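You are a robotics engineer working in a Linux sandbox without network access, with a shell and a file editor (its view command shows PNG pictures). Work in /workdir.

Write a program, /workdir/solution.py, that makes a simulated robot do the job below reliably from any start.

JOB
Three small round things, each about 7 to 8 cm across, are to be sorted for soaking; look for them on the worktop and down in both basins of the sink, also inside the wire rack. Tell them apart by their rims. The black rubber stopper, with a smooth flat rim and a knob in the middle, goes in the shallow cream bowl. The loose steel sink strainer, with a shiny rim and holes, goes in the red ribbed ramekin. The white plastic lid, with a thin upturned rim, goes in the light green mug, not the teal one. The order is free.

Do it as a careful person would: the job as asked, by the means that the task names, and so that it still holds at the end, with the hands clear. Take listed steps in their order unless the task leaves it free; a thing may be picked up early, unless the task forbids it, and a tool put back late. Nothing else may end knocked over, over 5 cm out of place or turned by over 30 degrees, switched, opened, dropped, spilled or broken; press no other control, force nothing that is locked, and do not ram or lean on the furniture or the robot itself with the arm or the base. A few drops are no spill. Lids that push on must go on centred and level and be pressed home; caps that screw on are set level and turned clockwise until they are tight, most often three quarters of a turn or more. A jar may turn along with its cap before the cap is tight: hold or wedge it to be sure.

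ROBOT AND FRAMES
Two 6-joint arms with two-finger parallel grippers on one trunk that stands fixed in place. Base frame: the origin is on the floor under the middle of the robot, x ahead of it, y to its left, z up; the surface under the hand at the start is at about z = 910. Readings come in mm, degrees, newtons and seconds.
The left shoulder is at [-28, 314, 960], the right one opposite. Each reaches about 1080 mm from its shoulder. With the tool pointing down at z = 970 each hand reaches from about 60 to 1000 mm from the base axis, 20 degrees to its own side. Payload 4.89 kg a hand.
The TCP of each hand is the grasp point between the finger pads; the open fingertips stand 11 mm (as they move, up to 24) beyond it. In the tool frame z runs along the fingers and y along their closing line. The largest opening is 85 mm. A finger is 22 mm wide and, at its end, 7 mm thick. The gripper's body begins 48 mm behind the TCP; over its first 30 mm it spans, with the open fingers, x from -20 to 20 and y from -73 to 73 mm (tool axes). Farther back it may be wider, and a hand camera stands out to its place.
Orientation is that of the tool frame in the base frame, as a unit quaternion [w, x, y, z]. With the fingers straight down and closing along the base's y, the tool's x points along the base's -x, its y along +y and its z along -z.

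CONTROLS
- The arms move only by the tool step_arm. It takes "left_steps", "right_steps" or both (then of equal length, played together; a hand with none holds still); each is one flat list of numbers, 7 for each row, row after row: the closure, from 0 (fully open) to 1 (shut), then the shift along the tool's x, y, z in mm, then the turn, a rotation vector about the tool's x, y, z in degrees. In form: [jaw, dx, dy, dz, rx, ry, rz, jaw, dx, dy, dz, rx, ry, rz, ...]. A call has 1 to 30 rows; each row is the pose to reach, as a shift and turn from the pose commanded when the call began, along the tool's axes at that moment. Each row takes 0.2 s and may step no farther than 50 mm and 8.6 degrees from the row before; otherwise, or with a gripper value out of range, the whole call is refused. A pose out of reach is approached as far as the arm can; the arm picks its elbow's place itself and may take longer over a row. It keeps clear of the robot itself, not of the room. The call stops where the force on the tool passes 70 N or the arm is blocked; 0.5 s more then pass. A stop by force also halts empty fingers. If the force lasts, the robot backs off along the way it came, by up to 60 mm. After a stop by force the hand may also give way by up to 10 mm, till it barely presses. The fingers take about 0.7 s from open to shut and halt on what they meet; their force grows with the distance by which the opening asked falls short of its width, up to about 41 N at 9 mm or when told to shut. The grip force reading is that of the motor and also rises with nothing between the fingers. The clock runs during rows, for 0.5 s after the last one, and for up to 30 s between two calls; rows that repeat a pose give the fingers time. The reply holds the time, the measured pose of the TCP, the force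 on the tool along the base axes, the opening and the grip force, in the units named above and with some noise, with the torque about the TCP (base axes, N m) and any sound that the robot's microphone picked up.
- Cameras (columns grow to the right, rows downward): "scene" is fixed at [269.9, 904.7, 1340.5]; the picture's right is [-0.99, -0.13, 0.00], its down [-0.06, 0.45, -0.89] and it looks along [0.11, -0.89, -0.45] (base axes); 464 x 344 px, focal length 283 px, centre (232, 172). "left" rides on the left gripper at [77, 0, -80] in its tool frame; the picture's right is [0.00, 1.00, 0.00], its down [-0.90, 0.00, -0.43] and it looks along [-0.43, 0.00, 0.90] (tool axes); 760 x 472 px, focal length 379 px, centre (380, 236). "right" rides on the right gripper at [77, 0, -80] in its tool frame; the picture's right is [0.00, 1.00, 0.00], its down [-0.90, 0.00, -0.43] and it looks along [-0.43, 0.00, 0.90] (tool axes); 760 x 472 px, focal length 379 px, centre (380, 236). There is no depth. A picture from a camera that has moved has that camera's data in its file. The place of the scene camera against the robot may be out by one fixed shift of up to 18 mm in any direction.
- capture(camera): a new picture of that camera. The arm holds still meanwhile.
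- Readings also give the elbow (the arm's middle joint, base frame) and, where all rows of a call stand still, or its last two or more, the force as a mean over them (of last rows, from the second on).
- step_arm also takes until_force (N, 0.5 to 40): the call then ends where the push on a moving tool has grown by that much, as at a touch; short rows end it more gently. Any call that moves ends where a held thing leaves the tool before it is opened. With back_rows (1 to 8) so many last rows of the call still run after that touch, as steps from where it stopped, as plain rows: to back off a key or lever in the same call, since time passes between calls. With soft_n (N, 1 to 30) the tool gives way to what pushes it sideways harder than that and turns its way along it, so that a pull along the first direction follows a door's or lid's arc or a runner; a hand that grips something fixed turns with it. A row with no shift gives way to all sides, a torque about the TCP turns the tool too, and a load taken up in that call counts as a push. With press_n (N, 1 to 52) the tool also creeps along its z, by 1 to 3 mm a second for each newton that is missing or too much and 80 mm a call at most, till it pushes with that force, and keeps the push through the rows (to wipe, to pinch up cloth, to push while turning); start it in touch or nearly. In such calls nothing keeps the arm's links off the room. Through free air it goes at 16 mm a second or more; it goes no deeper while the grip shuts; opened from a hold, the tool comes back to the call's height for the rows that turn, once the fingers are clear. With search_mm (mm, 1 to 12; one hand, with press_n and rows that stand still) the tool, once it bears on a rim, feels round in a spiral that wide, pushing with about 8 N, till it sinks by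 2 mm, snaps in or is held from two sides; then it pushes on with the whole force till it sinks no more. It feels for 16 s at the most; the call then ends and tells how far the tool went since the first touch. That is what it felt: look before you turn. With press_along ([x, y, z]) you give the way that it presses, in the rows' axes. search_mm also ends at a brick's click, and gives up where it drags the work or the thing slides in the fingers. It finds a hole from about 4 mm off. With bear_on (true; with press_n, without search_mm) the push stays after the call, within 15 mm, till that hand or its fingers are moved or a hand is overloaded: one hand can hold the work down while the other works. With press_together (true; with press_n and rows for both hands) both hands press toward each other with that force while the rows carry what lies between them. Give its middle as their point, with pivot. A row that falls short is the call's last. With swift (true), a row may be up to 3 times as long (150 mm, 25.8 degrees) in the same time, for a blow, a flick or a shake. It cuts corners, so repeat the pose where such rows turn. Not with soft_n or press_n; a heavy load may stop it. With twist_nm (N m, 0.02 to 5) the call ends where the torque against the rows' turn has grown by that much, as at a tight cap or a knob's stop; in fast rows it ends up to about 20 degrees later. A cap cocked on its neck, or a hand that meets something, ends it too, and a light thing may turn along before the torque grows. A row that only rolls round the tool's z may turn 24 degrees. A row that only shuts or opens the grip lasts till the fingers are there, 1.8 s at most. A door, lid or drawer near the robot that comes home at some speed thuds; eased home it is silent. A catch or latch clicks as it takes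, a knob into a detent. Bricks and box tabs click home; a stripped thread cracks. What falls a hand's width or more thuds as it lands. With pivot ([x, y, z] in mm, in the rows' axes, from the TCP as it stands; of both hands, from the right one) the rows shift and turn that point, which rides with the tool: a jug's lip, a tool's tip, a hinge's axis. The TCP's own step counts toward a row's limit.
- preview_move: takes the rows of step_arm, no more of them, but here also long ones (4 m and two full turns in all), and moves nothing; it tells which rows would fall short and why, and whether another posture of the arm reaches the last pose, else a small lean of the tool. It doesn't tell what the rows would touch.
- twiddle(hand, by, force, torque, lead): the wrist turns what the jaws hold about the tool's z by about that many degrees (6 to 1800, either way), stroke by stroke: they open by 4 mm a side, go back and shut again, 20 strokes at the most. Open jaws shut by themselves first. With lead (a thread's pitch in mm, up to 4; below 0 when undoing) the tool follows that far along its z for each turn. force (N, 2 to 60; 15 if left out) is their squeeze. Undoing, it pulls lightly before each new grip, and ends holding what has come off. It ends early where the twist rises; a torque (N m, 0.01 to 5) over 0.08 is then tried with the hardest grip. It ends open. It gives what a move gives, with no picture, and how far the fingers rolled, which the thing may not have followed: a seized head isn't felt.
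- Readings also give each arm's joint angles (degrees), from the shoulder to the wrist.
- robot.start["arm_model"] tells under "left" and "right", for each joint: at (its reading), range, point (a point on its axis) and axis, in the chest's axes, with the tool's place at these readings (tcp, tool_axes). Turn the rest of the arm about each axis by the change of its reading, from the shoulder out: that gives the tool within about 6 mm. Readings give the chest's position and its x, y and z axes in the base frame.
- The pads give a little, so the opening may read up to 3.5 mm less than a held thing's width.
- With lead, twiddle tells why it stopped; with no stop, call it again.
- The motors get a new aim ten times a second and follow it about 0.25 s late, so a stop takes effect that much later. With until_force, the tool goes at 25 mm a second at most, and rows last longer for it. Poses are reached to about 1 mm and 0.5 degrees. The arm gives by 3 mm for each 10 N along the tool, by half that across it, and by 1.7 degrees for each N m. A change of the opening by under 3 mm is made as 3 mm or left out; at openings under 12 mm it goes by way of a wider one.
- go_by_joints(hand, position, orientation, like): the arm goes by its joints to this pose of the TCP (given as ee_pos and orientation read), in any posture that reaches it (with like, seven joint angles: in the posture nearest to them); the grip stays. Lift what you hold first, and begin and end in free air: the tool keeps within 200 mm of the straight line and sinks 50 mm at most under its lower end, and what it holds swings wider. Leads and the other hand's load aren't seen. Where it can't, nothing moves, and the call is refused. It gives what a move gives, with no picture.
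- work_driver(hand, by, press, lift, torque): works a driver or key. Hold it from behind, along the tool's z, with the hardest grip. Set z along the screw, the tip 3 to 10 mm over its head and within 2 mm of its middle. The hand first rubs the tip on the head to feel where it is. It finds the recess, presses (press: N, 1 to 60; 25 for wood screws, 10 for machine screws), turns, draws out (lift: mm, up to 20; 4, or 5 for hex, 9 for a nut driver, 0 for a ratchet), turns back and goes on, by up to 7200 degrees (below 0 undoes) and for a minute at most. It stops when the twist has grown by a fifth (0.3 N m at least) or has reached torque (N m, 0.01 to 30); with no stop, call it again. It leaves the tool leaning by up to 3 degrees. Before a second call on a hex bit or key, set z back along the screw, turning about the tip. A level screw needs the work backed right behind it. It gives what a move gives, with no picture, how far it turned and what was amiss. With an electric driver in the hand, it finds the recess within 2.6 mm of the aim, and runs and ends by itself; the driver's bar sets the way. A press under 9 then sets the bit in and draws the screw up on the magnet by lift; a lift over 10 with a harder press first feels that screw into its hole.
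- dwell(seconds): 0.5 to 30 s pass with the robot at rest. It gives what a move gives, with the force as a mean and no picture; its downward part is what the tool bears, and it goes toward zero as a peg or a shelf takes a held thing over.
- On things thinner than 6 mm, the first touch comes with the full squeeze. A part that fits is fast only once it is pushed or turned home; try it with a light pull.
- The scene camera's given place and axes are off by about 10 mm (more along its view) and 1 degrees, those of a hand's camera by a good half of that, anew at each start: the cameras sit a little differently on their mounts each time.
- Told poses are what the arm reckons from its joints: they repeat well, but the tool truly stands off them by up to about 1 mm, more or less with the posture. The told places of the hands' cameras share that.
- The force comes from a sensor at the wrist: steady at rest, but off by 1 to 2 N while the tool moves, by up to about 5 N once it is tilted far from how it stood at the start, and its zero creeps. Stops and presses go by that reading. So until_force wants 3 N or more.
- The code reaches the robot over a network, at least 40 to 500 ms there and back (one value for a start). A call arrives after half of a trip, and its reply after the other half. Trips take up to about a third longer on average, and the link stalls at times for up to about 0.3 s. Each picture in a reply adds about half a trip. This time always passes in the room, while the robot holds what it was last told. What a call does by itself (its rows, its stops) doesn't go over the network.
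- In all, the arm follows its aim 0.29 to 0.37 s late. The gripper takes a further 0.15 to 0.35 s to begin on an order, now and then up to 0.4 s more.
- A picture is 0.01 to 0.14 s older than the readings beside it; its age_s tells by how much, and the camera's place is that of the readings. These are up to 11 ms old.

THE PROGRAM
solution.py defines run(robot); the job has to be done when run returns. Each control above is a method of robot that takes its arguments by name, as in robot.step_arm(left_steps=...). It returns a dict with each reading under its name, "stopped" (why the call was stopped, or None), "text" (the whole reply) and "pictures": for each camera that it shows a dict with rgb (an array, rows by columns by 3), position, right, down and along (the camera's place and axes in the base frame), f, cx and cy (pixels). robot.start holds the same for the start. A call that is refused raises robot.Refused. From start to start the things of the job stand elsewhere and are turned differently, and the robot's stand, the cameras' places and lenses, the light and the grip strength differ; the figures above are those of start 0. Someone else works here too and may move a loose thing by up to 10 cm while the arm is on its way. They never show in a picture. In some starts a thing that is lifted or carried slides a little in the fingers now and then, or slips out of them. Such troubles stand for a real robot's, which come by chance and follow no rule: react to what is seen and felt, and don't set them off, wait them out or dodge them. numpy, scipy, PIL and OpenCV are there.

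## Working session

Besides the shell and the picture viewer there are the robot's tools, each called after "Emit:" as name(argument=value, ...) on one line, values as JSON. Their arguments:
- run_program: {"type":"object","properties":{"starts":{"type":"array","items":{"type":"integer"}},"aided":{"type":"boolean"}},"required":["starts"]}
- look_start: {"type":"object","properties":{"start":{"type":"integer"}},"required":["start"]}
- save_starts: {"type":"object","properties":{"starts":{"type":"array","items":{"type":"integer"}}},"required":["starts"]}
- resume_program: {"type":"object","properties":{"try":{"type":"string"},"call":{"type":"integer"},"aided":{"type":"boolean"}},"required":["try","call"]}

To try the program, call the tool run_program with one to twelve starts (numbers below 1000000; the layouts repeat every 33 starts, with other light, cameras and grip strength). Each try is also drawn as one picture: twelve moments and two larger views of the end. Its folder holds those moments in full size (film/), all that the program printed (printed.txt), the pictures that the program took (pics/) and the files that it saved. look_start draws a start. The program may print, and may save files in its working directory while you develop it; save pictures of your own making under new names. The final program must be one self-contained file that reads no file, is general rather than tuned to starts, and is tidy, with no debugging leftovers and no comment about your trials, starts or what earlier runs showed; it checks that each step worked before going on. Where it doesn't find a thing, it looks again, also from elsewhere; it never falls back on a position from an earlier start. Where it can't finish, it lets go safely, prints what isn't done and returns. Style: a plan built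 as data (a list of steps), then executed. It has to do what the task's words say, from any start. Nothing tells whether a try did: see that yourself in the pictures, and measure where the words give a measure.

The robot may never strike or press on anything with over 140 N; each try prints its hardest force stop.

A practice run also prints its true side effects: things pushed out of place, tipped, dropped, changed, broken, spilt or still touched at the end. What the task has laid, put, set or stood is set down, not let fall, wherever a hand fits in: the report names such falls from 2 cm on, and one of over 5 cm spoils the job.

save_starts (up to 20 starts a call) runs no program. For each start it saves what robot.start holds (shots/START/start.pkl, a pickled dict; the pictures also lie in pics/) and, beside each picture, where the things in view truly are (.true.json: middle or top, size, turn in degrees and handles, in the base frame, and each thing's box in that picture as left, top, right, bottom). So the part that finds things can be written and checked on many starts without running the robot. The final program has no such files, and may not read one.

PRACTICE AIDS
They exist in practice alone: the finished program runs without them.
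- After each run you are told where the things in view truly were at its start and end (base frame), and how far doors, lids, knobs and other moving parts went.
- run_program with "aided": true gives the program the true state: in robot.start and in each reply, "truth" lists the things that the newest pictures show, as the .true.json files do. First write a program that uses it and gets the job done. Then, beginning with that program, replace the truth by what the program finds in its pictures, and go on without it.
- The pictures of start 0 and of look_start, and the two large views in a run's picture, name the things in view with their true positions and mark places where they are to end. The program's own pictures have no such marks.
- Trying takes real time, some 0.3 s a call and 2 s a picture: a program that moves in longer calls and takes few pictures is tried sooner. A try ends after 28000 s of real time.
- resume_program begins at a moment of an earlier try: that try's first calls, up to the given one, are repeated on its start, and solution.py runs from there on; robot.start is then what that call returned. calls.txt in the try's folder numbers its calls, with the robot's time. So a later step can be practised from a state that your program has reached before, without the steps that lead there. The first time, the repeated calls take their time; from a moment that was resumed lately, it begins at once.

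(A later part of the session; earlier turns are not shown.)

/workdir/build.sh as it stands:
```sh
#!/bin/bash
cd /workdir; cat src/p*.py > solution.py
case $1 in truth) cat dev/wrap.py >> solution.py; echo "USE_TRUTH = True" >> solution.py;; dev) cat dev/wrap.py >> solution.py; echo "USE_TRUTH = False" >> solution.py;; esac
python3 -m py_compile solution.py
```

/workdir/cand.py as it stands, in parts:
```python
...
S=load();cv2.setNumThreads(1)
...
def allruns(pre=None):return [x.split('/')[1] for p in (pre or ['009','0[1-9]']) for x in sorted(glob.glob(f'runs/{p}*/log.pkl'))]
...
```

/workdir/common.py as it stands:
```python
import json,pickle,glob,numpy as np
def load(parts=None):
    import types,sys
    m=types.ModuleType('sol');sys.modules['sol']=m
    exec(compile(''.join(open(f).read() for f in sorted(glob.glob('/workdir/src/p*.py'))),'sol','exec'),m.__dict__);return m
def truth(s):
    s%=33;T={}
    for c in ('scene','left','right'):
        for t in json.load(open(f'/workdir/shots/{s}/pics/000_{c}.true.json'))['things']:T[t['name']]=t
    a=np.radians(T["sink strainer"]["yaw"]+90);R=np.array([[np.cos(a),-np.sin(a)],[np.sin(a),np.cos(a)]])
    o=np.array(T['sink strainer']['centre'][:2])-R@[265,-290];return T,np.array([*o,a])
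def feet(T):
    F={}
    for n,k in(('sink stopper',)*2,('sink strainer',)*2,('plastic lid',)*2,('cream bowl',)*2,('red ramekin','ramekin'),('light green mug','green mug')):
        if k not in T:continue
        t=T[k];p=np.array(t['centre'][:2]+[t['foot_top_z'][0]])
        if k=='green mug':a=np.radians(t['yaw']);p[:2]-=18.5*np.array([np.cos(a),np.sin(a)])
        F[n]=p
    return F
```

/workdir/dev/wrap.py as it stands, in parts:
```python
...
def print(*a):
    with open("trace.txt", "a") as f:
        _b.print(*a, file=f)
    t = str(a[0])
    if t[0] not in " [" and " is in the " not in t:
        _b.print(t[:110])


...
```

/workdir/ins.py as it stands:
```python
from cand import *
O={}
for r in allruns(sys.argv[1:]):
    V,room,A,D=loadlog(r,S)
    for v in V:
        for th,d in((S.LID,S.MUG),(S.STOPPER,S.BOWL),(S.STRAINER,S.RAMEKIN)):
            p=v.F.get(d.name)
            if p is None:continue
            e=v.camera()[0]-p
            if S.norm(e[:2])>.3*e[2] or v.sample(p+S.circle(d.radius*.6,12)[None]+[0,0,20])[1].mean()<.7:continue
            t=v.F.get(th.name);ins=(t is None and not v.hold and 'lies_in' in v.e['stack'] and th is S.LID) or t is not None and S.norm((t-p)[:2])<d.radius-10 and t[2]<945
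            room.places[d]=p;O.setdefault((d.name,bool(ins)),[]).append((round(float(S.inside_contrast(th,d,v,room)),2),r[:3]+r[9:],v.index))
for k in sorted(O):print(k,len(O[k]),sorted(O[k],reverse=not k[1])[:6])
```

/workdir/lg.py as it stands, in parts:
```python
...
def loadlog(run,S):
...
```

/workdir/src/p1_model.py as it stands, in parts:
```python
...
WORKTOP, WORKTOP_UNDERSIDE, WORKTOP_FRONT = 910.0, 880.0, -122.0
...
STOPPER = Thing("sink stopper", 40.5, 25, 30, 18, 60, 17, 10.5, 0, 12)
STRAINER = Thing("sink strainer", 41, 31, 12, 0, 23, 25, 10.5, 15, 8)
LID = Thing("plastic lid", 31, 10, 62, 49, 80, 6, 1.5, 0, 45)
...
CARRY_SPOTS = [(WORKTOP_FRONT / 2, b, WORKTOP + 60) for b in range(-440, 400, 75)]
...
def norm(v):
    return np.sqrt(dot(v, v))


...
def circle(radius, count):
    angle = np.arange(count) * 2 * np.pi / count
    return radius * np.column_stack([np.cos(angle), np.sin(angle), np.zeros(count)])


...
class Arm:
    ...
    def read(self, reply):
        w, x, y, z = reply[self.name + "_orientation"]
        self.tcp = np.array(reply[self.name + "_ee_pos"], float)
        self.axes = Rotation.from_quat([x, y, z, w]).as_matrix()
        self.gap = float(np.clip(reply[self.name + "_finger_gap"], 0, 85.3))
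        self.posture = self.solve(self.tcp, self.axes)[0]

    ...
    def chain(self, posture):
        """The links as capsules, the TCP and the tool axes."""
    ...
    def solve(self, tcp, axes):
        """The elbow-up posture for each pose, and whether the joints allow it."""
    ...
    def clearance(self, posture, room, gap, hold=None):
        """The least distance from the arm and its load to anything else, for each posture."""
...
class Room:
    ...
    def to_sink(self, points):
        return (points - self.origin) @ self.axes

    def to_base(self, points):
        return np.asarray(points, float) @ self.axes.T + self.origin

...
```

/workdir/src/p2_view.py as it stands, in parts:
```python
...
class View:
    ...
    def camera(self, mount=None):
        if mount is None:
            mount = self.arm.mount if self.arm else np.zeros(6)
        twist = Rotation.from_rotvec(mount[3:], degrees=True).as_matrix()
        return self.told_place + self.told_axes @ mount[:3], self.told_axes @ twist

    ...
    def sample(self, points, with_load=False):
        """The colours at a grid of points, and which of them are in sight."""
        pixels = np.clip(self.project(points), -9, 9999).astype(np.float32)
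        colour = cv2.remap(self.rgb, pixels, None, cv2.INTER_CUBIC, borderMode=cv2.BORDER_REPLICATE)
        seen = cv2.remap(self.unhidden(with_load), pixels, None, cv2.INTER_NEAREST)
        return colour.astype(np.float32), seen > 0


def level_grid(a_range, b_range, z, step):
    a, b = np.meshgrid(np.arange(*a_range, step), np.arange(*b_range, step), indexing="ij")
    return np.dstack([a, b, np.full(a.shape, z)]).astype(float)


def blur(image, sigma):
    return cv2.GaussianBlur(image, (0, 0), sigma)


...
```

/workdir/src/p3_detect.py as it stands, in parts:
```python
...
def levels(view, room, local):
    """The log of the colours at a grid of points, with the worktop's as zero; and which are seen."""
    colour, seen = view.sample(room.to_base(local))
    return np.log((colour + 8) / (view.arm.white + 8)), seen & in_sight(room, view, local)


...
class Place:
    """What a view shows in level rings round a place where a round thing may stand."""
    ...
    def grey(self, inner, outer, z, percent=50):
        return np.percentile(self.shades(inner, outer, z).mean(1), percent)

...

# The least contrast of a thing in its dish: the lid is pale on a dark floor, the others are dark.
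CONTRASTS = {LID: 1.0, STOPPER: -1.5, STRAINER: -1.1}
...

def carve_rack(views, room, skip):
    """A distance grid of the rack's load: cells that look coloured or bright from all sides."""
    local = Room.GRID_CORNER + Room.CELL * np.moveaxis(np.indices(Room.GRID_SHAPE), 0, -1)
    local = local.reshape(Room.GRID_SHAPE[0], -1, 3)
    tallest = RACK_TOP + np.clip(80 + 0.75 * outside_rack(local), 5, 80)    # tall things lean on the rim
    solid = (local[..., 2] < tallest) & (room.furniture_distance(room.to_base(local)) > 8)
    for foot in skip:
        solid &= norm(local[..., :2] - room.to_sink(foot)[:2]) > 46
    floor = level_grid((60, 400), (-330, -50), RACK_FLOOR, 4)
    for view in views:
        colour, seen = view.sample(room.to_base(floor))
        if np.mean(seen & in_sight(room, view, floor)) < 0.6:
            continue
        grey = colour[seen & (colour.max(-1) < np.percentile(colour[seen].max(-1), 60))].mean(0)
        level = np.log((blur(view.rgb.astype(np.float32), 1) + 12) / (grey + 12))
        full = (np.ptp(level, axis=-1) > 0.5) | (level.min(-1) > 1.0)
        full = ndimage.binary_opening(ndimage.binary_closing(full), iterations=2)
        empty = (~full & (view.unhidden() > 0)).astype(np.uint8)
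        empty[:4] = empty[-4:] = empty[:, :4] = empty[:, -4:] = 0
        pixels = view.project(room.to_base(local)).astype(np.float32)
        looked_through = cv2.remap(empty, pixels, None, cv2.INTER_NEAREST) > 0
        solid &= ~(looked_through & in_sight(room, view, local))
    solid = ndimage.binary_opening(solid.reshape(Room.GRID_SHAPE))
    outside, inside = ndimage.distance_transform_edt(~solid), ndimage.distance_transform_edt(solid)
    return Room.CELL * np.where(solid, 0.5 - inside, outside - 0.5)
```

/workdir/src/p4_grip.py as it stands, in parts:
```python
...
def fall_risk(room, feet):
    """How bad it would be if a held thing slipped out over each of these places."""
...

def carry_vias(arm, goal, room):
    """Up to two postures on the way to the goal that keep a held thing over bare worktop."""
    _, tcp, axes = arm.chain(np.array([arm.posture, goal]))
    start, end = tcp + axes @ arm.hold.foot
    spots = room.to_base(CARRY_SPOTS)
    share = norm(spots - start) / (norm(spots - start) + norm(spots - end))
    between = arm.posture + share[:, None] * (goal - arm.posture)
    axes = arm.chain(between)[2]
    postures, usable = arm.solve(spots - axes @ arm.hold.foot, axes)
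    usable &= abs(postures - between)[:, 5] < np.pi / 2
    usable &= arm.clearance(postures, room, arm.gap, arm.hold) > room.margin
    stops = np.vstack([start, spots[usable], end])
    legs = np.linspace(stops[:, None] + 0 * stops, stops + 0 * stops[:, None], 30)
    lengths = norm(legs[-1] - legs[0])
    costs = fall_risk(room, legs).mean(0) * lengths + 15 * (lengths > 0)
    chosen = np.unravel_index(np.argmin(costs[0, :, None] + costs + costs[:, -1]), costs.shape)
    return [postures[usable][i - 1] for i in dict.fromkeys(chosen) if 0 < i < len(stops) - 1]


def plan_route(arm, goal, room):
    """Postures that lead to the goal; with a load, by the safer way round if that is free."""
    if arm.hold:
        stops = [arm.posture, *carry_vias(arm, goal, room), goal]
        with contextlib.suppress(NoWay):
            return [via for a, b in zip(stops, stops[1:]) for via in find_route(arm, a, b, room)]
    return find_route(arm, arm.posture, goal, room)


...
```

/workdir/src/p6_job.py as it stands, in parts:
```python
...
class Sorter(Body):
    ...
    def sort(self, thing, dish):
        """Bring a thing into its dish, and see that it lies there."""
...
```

View /workdir/v/a.png

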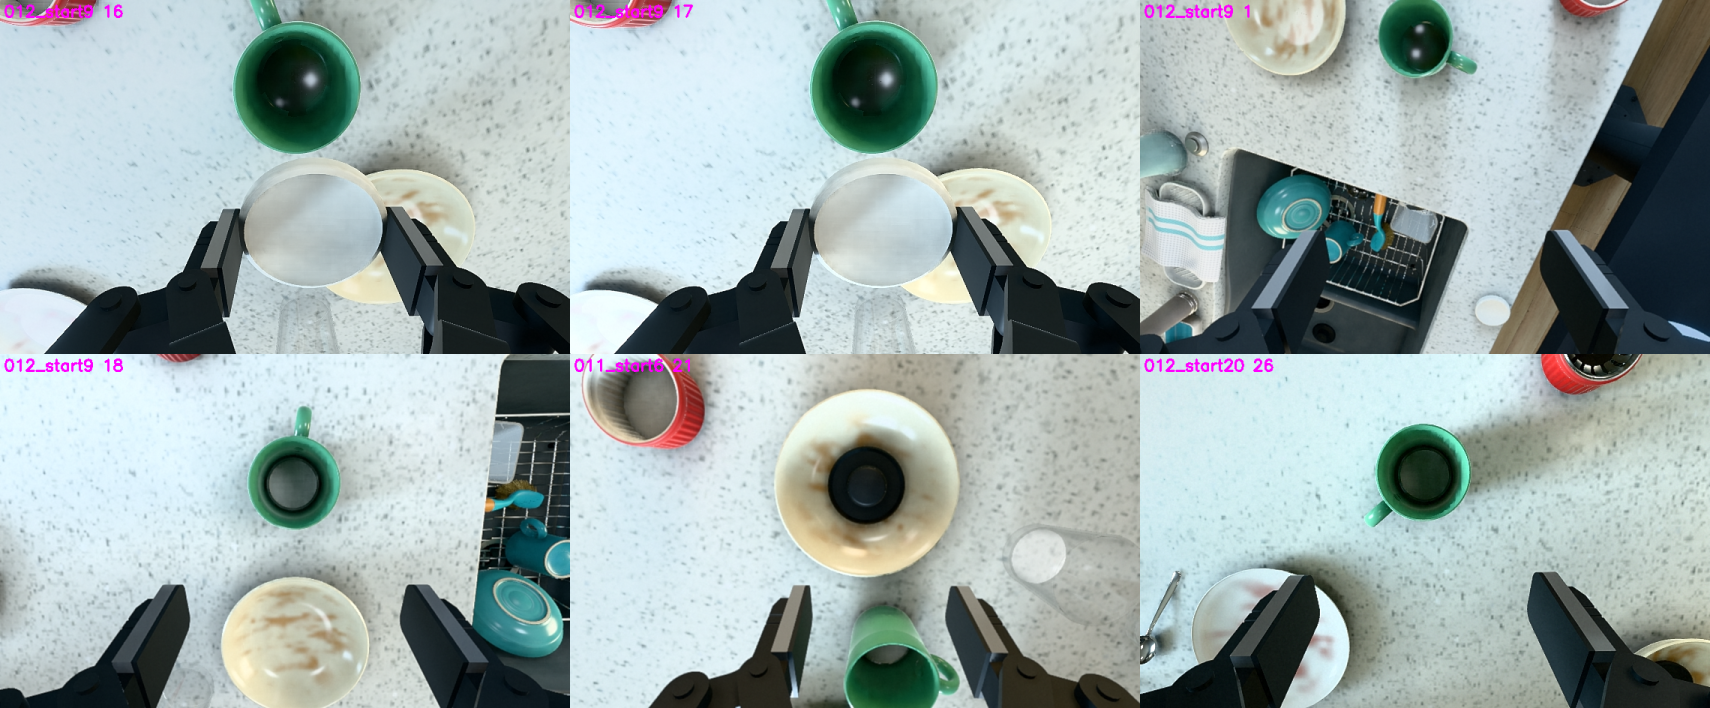

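```bash
cd /workdir && cat > t5.py <<'E'
from cand import *
def parts(view,room,dish=S.MUG):
    middle, reach = room.to_sink(room.places[dish]), dish.radius - 6
    grid = S.level_grid((-reach, reach), (-reach, reach), 15, 1)
    level, seen = S.levels(view, room, middle + grid)
    shade = S.blur(level.mean(-1), 1.5)
    eye = room.to_sink(view.camera()[0]) - middle
    mouth = grid + (eye - grid) * (dish.height - 15) / (eye[2] - 15)
    seen &= (S.norm(mouth[..., :2]) < reach) & (S.norm(grid[..., :2]) < reach)
    floor = np.where(seen & (S.norm(grid[..., :2]) < reach - 6), shade, -9).astype(np.float32)
    ends = np.rint(20 + S.circle(19, 24)[:, :2]).astype(int).tolist()
    lines = [cv2.line(np.zeros((41, 41), np.uint8), ends[i], ends[i + 12], 1) for i in range(12)]
    a=max(cv2.erode(floor, line, borderValue=-9).max() for line in lines)
    m=seen&(S.norm(grid[..., :2])<24)
    wall=S.Place(view,room,room.places[dish]).grey(33,38,80)
    return a,np.percentile(shade[seen], 4),np.percentile(shade[m],30),wall,eye[2],S.norm(eye[:2])
O=[]
for r in allruns():
    V,room,A,D=loadlog(r,S)
    for v in V:
        th,d=S.LID,S.MUG
        p=v.F.get(d.name)
        if p is None:continue
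        e=v.camera()[0]-p
        if S.norm(e[:2])>.22*e[2] or v.sample(p+S.circle(d.radius*.6,12)[None]+[0,0,20])[1].mean()<.7:continue
        t=v.F.get(th.name);ins=(t is None and not v.hold and 'lies_in' in v.e['stack']) or t is not None and S.norm((t-p)[:2])<d.radius-10 and t[2]<945
        room.places[d]=p;O.append((bool(ins),r[:3]+r[9:],v.index,*parts(v,room)))
pickle.dump(O,open('mug.pk','wb'))
import matplotlib;matplotlib.use('agg');import matplotlib.pyplot as P
X=np.array([o[3:] for o in O]);y=np.array([o[0] for o in O]);f,ax=P.subplots(1,3,figsize=(15,5))
for a,(i,j) in zip(ax,((0,1),(2,1),(0,3))):a.scatter(X[:,j],X[:,i],c=np.where(y,'g','r'));a.grid()
P.savefig('v/a.png',dpi=80)
E
python3 t5.py 2>&1 | tail -3
```

```text
    import matplotlib;matplotlib.use('agg');import matplotlib.pyplot as P
    ^^^^^^^^^^^^^^^^^
ModuleNotFoundError: No module named 'matplotlib'
```

View /workdir/v/a.png

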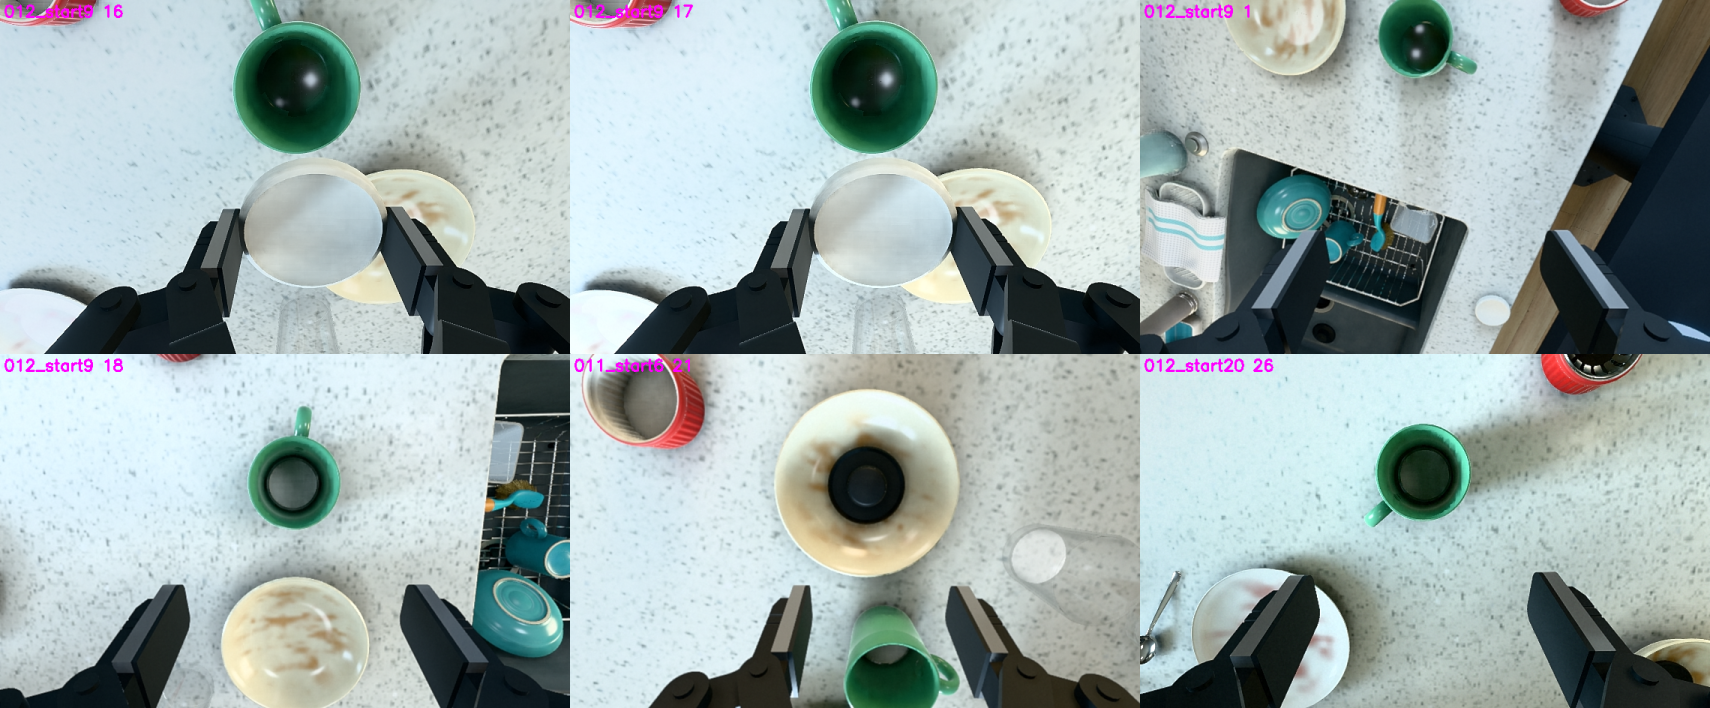

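```bash
cd /workdir && cat > t7.py <<'E'
import pickle,numpy as np
O=pickle.load(open('mug.pk','rb'));X=np.array([o[3:] for o in O]);y=np.array([o[0] for o in O])
for n,v in(('line',X[:,0]),('line-dark',X[:,0]-X[:,1]),('disc',X[:,2]),('disc-dark',X[:,2]-X[:,1]),('line-wall',X[:,0]-X[:,3]),('disc-wall',X[:,2]-X[:,3])):
    print(n,'true',np.sort(v[y])[:8].round(2),'false',np.sort(v[~y])[::-1][:6].round(2))
v=X[:,2]-X[:,1]
print([(O[i][1:3],X[i].round(2).tolist()) for i in np.flatnonzero(y)[np.argsort(v[y])[:6]]])
E
python3 t7.py
```

```text
line true [-1.7  -1.64 -1.62 -1.6  -1.6  -1.55 -1.54 -1.54] false [-1.61 -1.69 -1.81 -1.85 -1.99 -2.09]
line-dark true [1.13 1.16 1.19 1.19 1.21 1.22 1.24 1.27] false [1.09 1.06 0.85 0.79 0.68 0.56]
disc true [-2.98 -2.92 -1.89 -1.7  -1.69 -1.69 -1.67 -1.66] false [-2.   -2.06 -2.09 -2.13 -2.19 -2.21]
disc-dark true [0.15 0.19 0.97 1.04 1.04 1.09 1.1  1.12] false [0.64 0.6  0.58 0.57 0.54 0.34]
line-wall true [-0.42 -0.42 -0.41 -0.38 -0.37 -0.37 -0.24 -0.23] false [-0.03 -0.1  -0.39 -0.4  -0.44 -0.49]
disc-wall true [-1.13 -1.12 -0.56 -0.54 -0.52 -0.5  -0.48 -0.44] false [-0.55 -0.55 -0.59 -0.62 -0.63 -0.64]
[(('0090', 17), [-0.95, -3.13, -2.98, -1.85, 363.09, 2.33]), (('0090', 35), [-0.85, -3.11, -2.92, -1.79, 362.89, 2.48]), (('01218', 72), [-1.7, -2.86, -1.89, -1.33, 362.18, 0.22]), (('01220', 26), [-1.6, -2.73, -1.7, -1.19, 352.02, 6.89]), (('01212', 17), [-1.34, -2.61, -1.57, -1.13, 361.8, 4.8]), (('0117', 19), [-1.55, -2.75, -1.66, -1.13, 359.09, 4.45])]
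```

```bash
cd /workdir && python3 - <<'E'
s=open('src/p3_detect.py').read()
i=s.index('# The least contrast of a thing in its dish');j=s.index('def carve_rack')
s=s[:i]+'''# The least contrast of a thing in its dish, over the middle of the floor or along one streak
# (as when it stands on edge). The lid is pale on a dark floor, the others are dark.
CONTRASTS = {LID: (0.8, 1.45), STOPPER: (-1.5, -1.5), STRAINER: (-1.1, -1.1)}


def inside_contrast(thing, dish, view, room):
    """How clearly a dish's floor shows the thing's shade; 1 or more is a yes."""
    middle, reach = room.to_sink(room.places[dish]), dish.radius - 6
    grid = level_grid((-reach, reach), (-reach, reach), 15, 1)
    level, seen = levels(view, room, middle + grid)
    eye, out = room.to_sink(view.camera()[0]) - middle, norm(grid[..., :2])
    mouth = grid + (eye - grid) * (dish.height - 15) / (eye[2] - 15)
    seen &= (norm(mouth[..., :2]) < reach) & (out < reach)
    if not seen[out < 24].any():
        return 0.0
    for_patch, for_streak = np.abs(CONTRASTS[thing])
    shade = blur(level.mean(-1), 1.5) * np.sign(CONTRASTS[thing][0])
    shade -= np.percentile(shade[seen], 4)
    floor = np.where(seen & (out < reach - 6), shade, 0).astype(np.float32)
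    ends = np.rint(20 + circle(19, 24)[:, :2]).astype(int).tolist()
    lines = [cv2.line(np.zeros((41, 41), np.uint8), ends[i], ends[i + 12], 1) for i in range(12)]
    streak = max(cv2.erode(floor, line, borderValue=0).max() for line in lines)
    return max(np.percentile(shade[seen & (out < 24)], 30) / for_patch, streak / for_streak)


'''+s[j:]
open('src/p3_detect.py','w').write(s)
E
python3 ins.py; (python3 fake.py 0 2 4 6 8 10 12 14 16 18 20 22 24 26 28 30 32 > f0.out 2>&1 & python3 fake.py 1 3 5 7 9 11 13 15 17 19 21 23 25 27 29 31 > f1.out 2>&1 &) ; sleep 400; cat f0.out f1.out
```

```text
('cream bowl', False) 20 [(0.61, '01218', 7), (0.59, '01210', 46), (0.56, '0103', 23), (0.54, '0124', 3), (0.54, '0114', 3), (0.53, '0128', 19)]
('cream bowl', True) 46 [(1.42, '01212', 26), (1.45, '0112', 23), (1.45, '0112', 28), (1.48, '01013', 21), (1.48, '01014', 25), (1.48, '0111', 25)]
('light green mug', False) 44 [(0.8, '0112', 15), (0.75, '0129', 17), (0.75, '0129', 1), (0.73, '0129', 16), (0.72, '0129', 3), (0.63, '0112', 0)]
('light green mug', True) 42 [(1.21, '01218', 72), (1.3, '01212', 17), (1.3, '01220', 26), (1.36, '0117', 19), (1.38, '01220', 18), (1.4, '0117', 29)]
('red ramekin', False) 31 [(0.47, '01029', 22), (0.44, '01014', 22), (0.41, '01218', 22), (0.4, '01218', 2), (0.37, '01218', 1), (0.37, '01210', 0)]
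('red ramekin', True) 63 [(1.4, '0129', 29), (1.55, '0112', 29), (1.56, '0112', 26), (1.57, '01014', 26), (1.64, '0117', 31), (1.66, '01014', 23)]
0 cpu 63 sim 262 calls 72 pics 27 | lid r lean 0 put[1 lean 0] | stopper r lean 0 put[1 lean 0] | strainer l lean 5 put[11 lean 5] | strainer r lean 0 put[0 lean 0]
2 cpu 61 sim 267 calls 71 pics 27 | lid r lean 0 put[0 lean 0] | stopper r lean 20 put[25 lean 20] | strainer l lean 5 put[14 lean 5] | strainer r lean 0 put[0 lean 0]
4 cpu 45 sim 315 calls 83 pics 28 | lid r lean 0 put[0 lean 0] | stopper l lean 15 put[19 lean 15] | stopper r lean 0 put[0 lean 0] | strainer l lean 21 put[28 lean 21] | strainer r lean 0 put[0 lean 0]
6 cpu 35 sim 323 calls 84 pics 28 | lid r lean 0 put[13 lean 5] | stopper l lean 15 put[18 lean 15] | stopper r lean 0 put[0 lean 0] | strainer l lean 14 put[32 lean 18] | strainer r lean 0 put[0 lean 0]
8 cpu 14 sim 297 calls 76 pics 27 | lid r lean 0 put[0 lean 0] | stopper l lean 5 put[7 lean 5] | stopper r lean 0 put[0 lean 0] | strainer l lean 5 put[15 lean 7]
10 cpu 41 sim 290 calls 74 pics 27 | lid r lean 0 put[0 lean 0] | stopper l lean 5 put[30 lean 15] | strainer l lean 0 put[4 lean 0] | strainer r lean 0 put[0 lean 0]
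12 cpu 61 sim 271 calls 73 pics 27 | lid r lean 0 put[0 lean 0] | stopper l lean 15 put[20 lean 15] | strainer l lean 0 put[4 lean 0] | strainer r lean 0 put[0 lean 0]
14 cpu 36 sim 307 calls 77 pics 27 | lid r lean 0 put[50 lean 20] | stopper l lean 25 put[50 lean 35] | strainer l lean 21 put[28 lean 21] | strainer r lean 0 put[0 lean 0]
16 cpu 23 sim 239 calls 64 pics 26 | lid l lean 0 put[50 lean 20] | stopper l lean 0 put[0 lean 0] | strainer l lean 0 put[4 lean 0]
18 cpu 15 sim 253 calls 65 pics 26 | lid r lean 0 put[0 lean 0] | stopper l lean 5 put[7 lean 5] | strainer l lean 5 put[5 lean 5]
1 cpu 15 sim 255 calls 65 pics 26 | lid r lean 0 put[1 lean 0] | stopper l lean 0 put[1 lean 0] | strainer l lean 0 put[4 lean 0]
3 cpu 67 sim 230 calls 61 pics 26 | lid r lean 0 put[0 lean 0] | stopper r lean 0 put[0 lean 0] | strainer r lean 29 put[34 lean 22]
5 cpu 60 sim 311 calls 82 pics 28 | lid r lean 0 put[0 lean 0] | stopper l lean 0 put[0 lean 0] | stopper r lean 0 put[0 lean 0] | strainer l lean 0 put[4 lean 0] | strainer r lean 0 put[0 lean 0]
7 cpu 46 sim 286 calls 73 pics 27 | lid r lean 0 put[1 lean 0] | stopper l lean 20 put[45 lean 30] | strainer l lean 0 put[4 lean 0] | strainer r lean 0 put[0 lean 0]
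9 cpu 18 sim 270 calls 68 pics 26 | lid l lean 0 put[0 lean 0] | stopper l lean 5 put[18 lean 10] | strainer l lean 0 put[5 lean 0]
11 cpu 33 sim 313 calls 84 pics 28 | lid r lean 0 put[0 lean 0] | stopper l lean 0 put[13 lean 5] | stopper r lean 0 put[0 lean 0] | strainer l lean 0 put[17 lean 5] | strainer r lean 0 put[0 lean 0]
13 cpu 53 sim 309 calls 80 pics 27 | lid l lean 5 put[80 lean 35] | stopper l lean 0 put[0 lean 0] | strainer l lean 0 put[5 lean 0] | strainer r lean 35 put[49 lean 40]
15 cpu 38 sim 317 calls 82 pics 28 | lid r lean 0 put[13 lean 5] | stopper l lean 0 put[13 lean 5] | stopper r lean 0 put[0 lean 0] | strainer l lean 0 put[17 lean 5] | strainer r lean 0 put[0 lean 0]
17 cpu 14 sim 281 calls 70 pics 26 | lid r lean 0 put[38 lean 15] | stopper l lean 15 put[17 lean 15] | strainer l lean 0 put[5 lean 0]
```

```bash
cd /workdir && cat > rp.py <<'E'
import pickle,glob,numpy as np,cv2
R=sum([pickle.load(open(f,'rb')) for f in glob.glob('routes*.pkl')],[])
sc=.17;px=lambda p:(int((450-p[1])*sc),int((520-p[0])*sc));T=[]
for st in sorted({r[0] for r in R}):
    im=np.full((120,270,3),235,np.uint8);cv2.rectangle(im,px((460,390)),px((0,-390)),(150,150,150),-1);cv2.line(im,px((0,0)),px((460,0)),(90,90,90));cv2.line(im,px((-122,450)),px((-122,-1200)),(0,0,0))
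    rs=[r for r in R if r[0]==st]
    for p,rad in rs[0][3]:cv2.circle(im,px(p),int(rad*sc),(0,0,0))
    for r in rs:cv2.polylines(im,[np.array([px(p) for p in r[2]])],False,{'p':(0,150,0),'sink sto':(200,0,0),'sink str':(0,0,220)}[r[1][:8] if r[1][0]=='s' else 'p'],1,cv2.LINE_AA)
    cv2.putText(im,str(st),(2,12),0,.45,(200,0,200));T.append(im)
T+=[T[0]*0]*(-len(T)%6);cv2.imwrite('v/a.png',np.vstack([np.hstack(T[i:i+6]) for i in range(0,len(T),6)]))
E
sleep 200; while pgrep -f fake.py >/dev/null; do sleep 5; done; tail -n 7 f0.out f1.out; python3 rp.py
```

```text
==> f0.out <==
20 cpu 17 sim 272 calls 68 pics 26 | lid r lean 0 put[0 lean 0] | stopper l lean 5 put[31 lean 15] | strainer l lean 0 put[5 lean 0]
22 cpu 61 sim 315 calls 82 pics 28 | lid r lean 0 put[0 lean 0] | stopper l lean 0 put[26 lean 10] | stopper r lean 0 put[0 lean 0] | strainer l lean 5 put[25 lean 7] | strainer r lean 0 put[0 lean 0]
24 cpu 33 sim 283 calls 74 pics 27 | lid r lean 0 put[0 lean 0] | stopper l lean 5 put[18 lean 10] | strainer l lean 0 put[5 lean 0] | strainer r lean 0 put[0 lean 0]
26 cpu 47 sim 278 calls 74 pics 27 | lid r lean 0 put[0 lean 0] | stopper l lean 15 put[17 lean 15] | strainer l lean 0 put[4 lean 0] | strainer r lean 0 put[8 lean 0]
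28 cpu 16 sim 299 calls 77 pics 27 | lid r lean 0 put[2 lean 0] | stopper l lean 10 put[36 lean 20] | stopper r lean 0 put[0 lean 0] | strainer l lean 5 put[5 lean 5]
30 cpu 46 sim 277 calls 75 pics 27 | lid r lean 0 put[0 lean 0] | stopper l lean 5 put[8 lean 5] | strainer l lean 0 put[5 lean 0] | strainer r lean 0 put[0 lean 0]
32 cpu 36 sim 280 calls 74 pics 27 | lid r lean 0 put[0 lean 0] | stopper l lean 20 put[45 lean 30] | strainer l lean 0 put[4 lean 0] | strainer r lean 0 put[0 lean 0]

==> f1.out <==
19 cpu 67 sim 323 calls 84 pics 28 | lid r lean 0 put[13 lean 5] | stopper l lean 15 put[41 lean 25] | stopper r lean 0 put[0 lean 0] | strainer l lean 11 put[14 lean 11] | strainer r lean 0 put[0 lean 0]
21 cpu 36 sim 287 calls 74 pics 27 | lid r lean 0 put[0 lean 0] | stopper l lean 10 put[23 lean 15] | strainer l lean 5 put[29 lean 11] | strainer r lean 0 put[0 lean 0]
23 cpu 53 sim 220 calls 60 pics 26 | lid r lean 0 put[0 lean 0] | stopper r lean 5 put[9 lean 5] | strainer r lean 29 put[34 lean 22]
25 cpu 44 sim 262 calls 72 pics 27 | lid r lean 0 put[0 lean 0] | stopper r lean 0 put[4 lean 0] | strainer l lean 0 put[4 lean 0] | strainer r lean 0 put[13 lean 5]
27 cpu 71 sim 265 calls 73 pics 27 | lid r lean 0 put[0 lean 0] | stopper r lean 0 put[0 lean 0] | strainer l lean 11 put[29 lean 16] | strainer r lean 0 put[0 lean 0]
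29 cpu 34 sim 273 calls 73 pics 27 | lid r lean 0 put[0 lean 0] | stopper l lean 15 put[17 lean 15] | strainer l lean 0 put[4 lean 0] | strainer r lean 5 put[18 lean 10]
31 cpu 33 sim 315 calls 83 pics 28 | lid r lean 0 put[0 lean 0] | stopper l lean 5 put[23 lean 10] | stopper r lean 0 put[0 lean 0] | strainer l lean 11 put[13 lean 11] | strainer r lean 0 put[0 lean 0]
```

View /workdir/v/a.png

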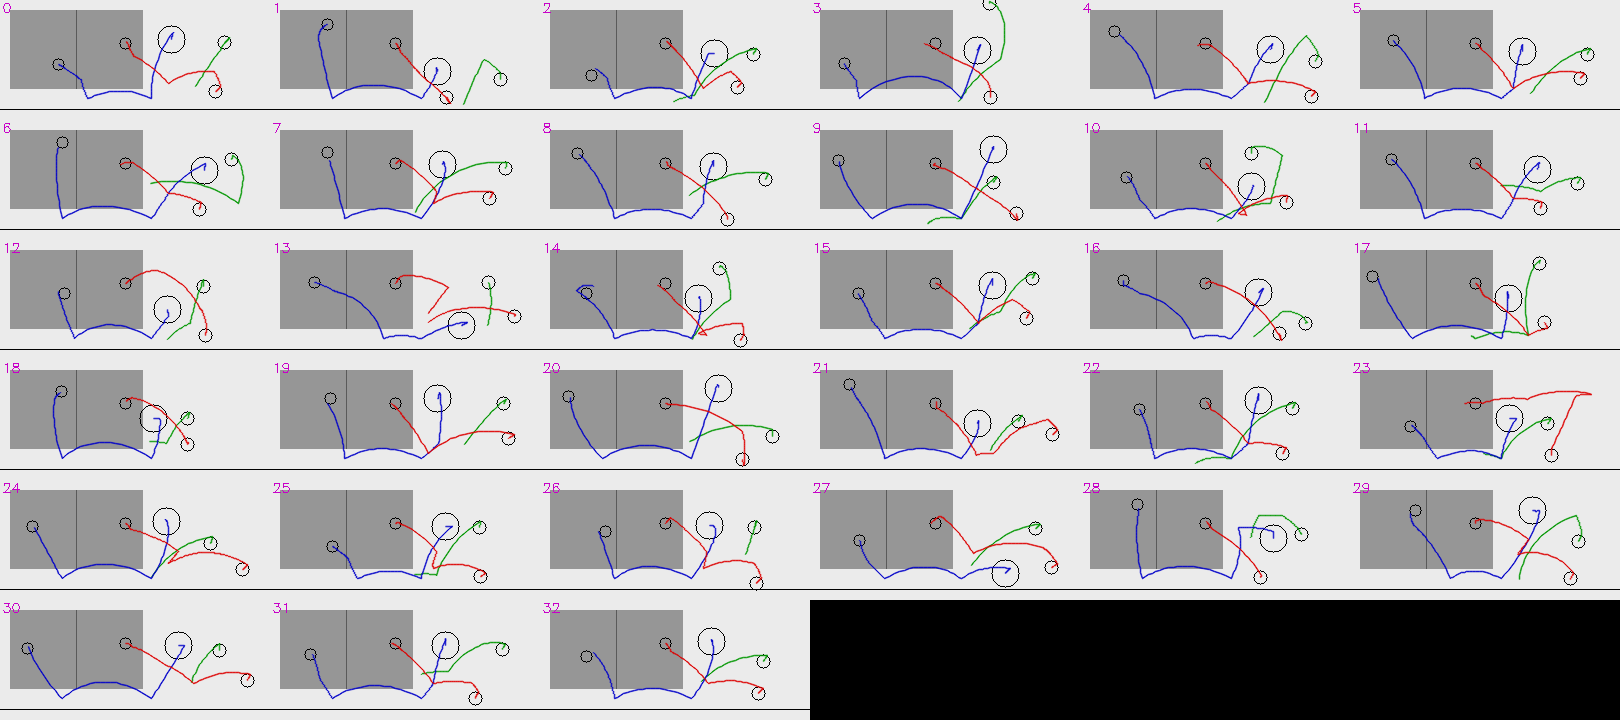

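```bash
cd /workdir && python3 - <<'E'
s=open('src/p4_grip.py').read()
i=s.index('def carry_vias');j=s.index('def plan_route')
s=s[:i]+'''def carry_vias(arm, goal, room):
    """Postures on the way to the goal that keep a held thing over bare worktop where they can."""
    _, tcp, axes = arm.chain(np.array([arm.posture, goal]))
    start, end = tcp + axes @ arm.hold.foot

    def within_reach(feet):
        share = norm(feet - start) / (norm(feet - start) + norm(feet - end) + 1e-6)
        between = arm.posture + share[:, None] * (goal - arm.posture)
        axes = arm.chain(between)[2]
        postures, usable = arm.solve(feet - axes @ arm.hold.foot, axes)
        usable &= abs(postures - between)[:, 5] < np.pi / 2
        usable &= arm.clearance(postures, room, arm.gap, arm.hold) > room.margin
        return feet[usable], postures[usable]

    stops = np.vstack([start, within_reach(room.to_base(CARRY_SPOTS))[0], end])
    legs = np.linspace(stops[:, None] + 0 * stops, stops + 0 * stops[:, None], 30)
    lengths = norm(legs[-1] - legs[0])
    costs = fall_risk(room, legs).mean(0) * lengths + 15 * (lengths > 0)
    first, second = np.unravel_index(np.argmin(costs[0, :, None] + costs + costs[:, -1]), costs.shape)
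    way = stops[[0, first, second, -1]]
    feet = [np.linspace(a, b, int(np.ceil(norm(b - a) / 160)), endpoint=False) for a, b in zip(way, way[1:])]
    feet = np.vstack(feet)[1:]
    feet = feet[feet[:, 2] > WORKTOP]
    return within_reach(feet)[1] if len(feet) else []


'''+s[j:]
open('src/p4_grip.py','w').write(s)
E
(python3 fake.py 0 2 4 6 8 10 12 14 16 18 20 22 24 26 28 30 32 > f0.out 2>&1 & python3 fake.py 1 3 5 7 9 11 13 15 17 19 21 23 25 27 29 31 > f1.out 2>&1 &) ; sleep 570; grep -v "^[0-9]* cpu" f0.out f1.out
```

```text
(no output)
```

```bash
cd /workdir && while pgrep -f fake.py >/dev/null; do sleep 5; done; grep -v "^[0-9]* cpu" f0.out f1.out; cut -d'|' -f1 f0.out f1.out | tr '\n' ';' | sed 's/calls [0-9]* pics [0-9]*//g'; python3 rp.py
```

```text
0 cpu 38 sim 262  ;2 cpu 50 sim 267  ;4 cpu 36 sim 315  ;6 cpu 35 sim 322  ;8 cpu 13 sim 297  ;10 cpu 38 sim 291  ;12 cpu 56 sim 271  ;14 cpu 30 sim 307  ;16 cpu 17 sim 239  ;18 cpu 13 sim 252  ;20 cpu 17 sim 271  ;22 cpu 50 sim 315  ;24 cpu 31 sim 282  ;26 cpu 43 sim 276  ;28 cpu 17 sim 300  ;30 cpu 43 sim 277  ;32 cpu 46 sim 280  ;1 cpu 14 sim 255  ;3 cpu 47 sim 227  ;5 cpu 45 sim 311  ;7 cpu 39 sim 285  ;9 cpu 16 sim 270  ;11 cpu 31 sim 313  ;13 cpu 46 sim 309  ;15 cpu 38 sim 317  ;17 cpu 14 sim 281  ;19 cpu 66 sim 322  ;21 cpu 31 sim 287  ;23 cpu 46 sim 219  ;25 cpu 36 sim 262  ;27 cpu 72 sim 264  ;29 cpu 44 sim 271  ;31 cpu 29 sim 314  ;
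```

View /workdir/v/a.png

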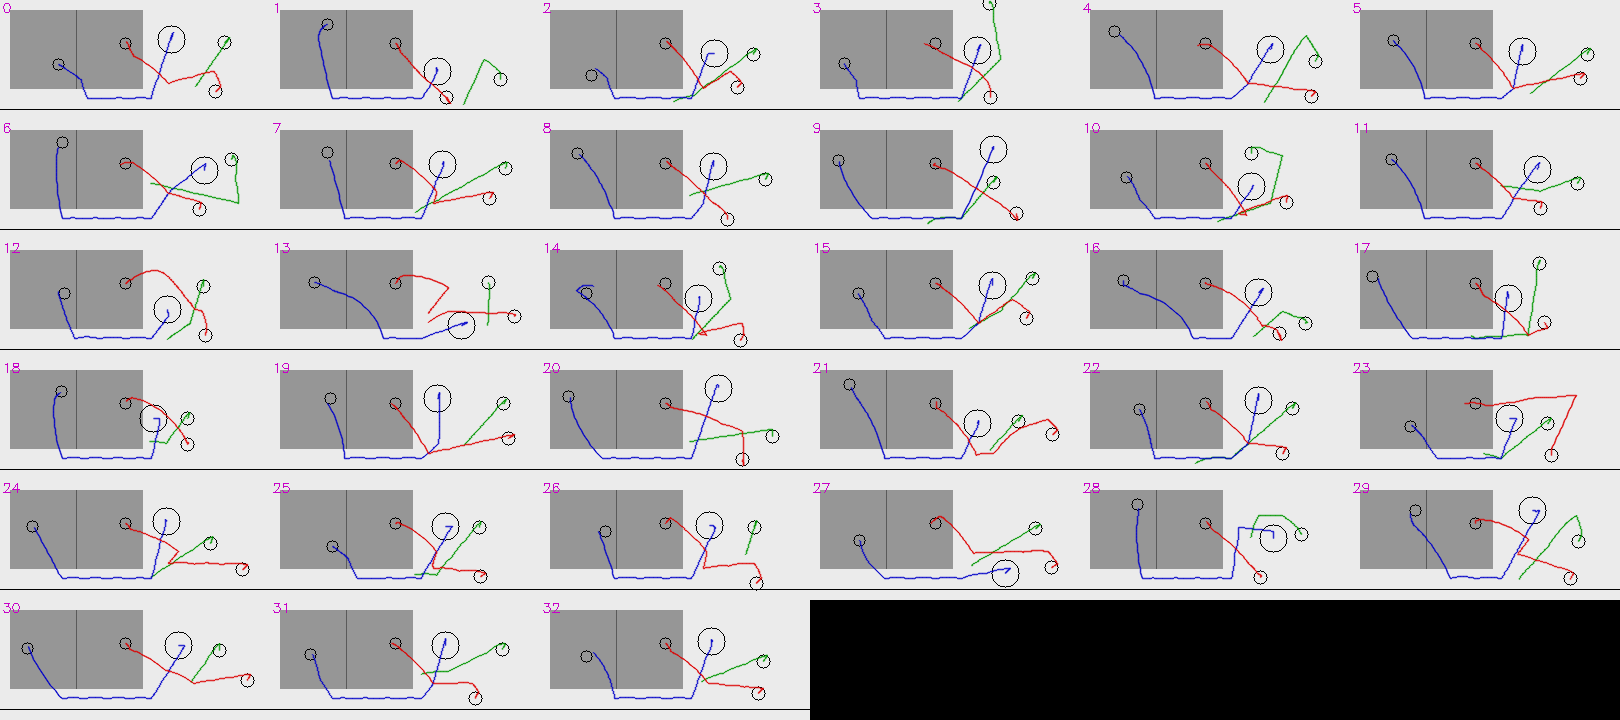

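```bash
cd /workdir && ./build.sh dev
```

```text
(no output)
```

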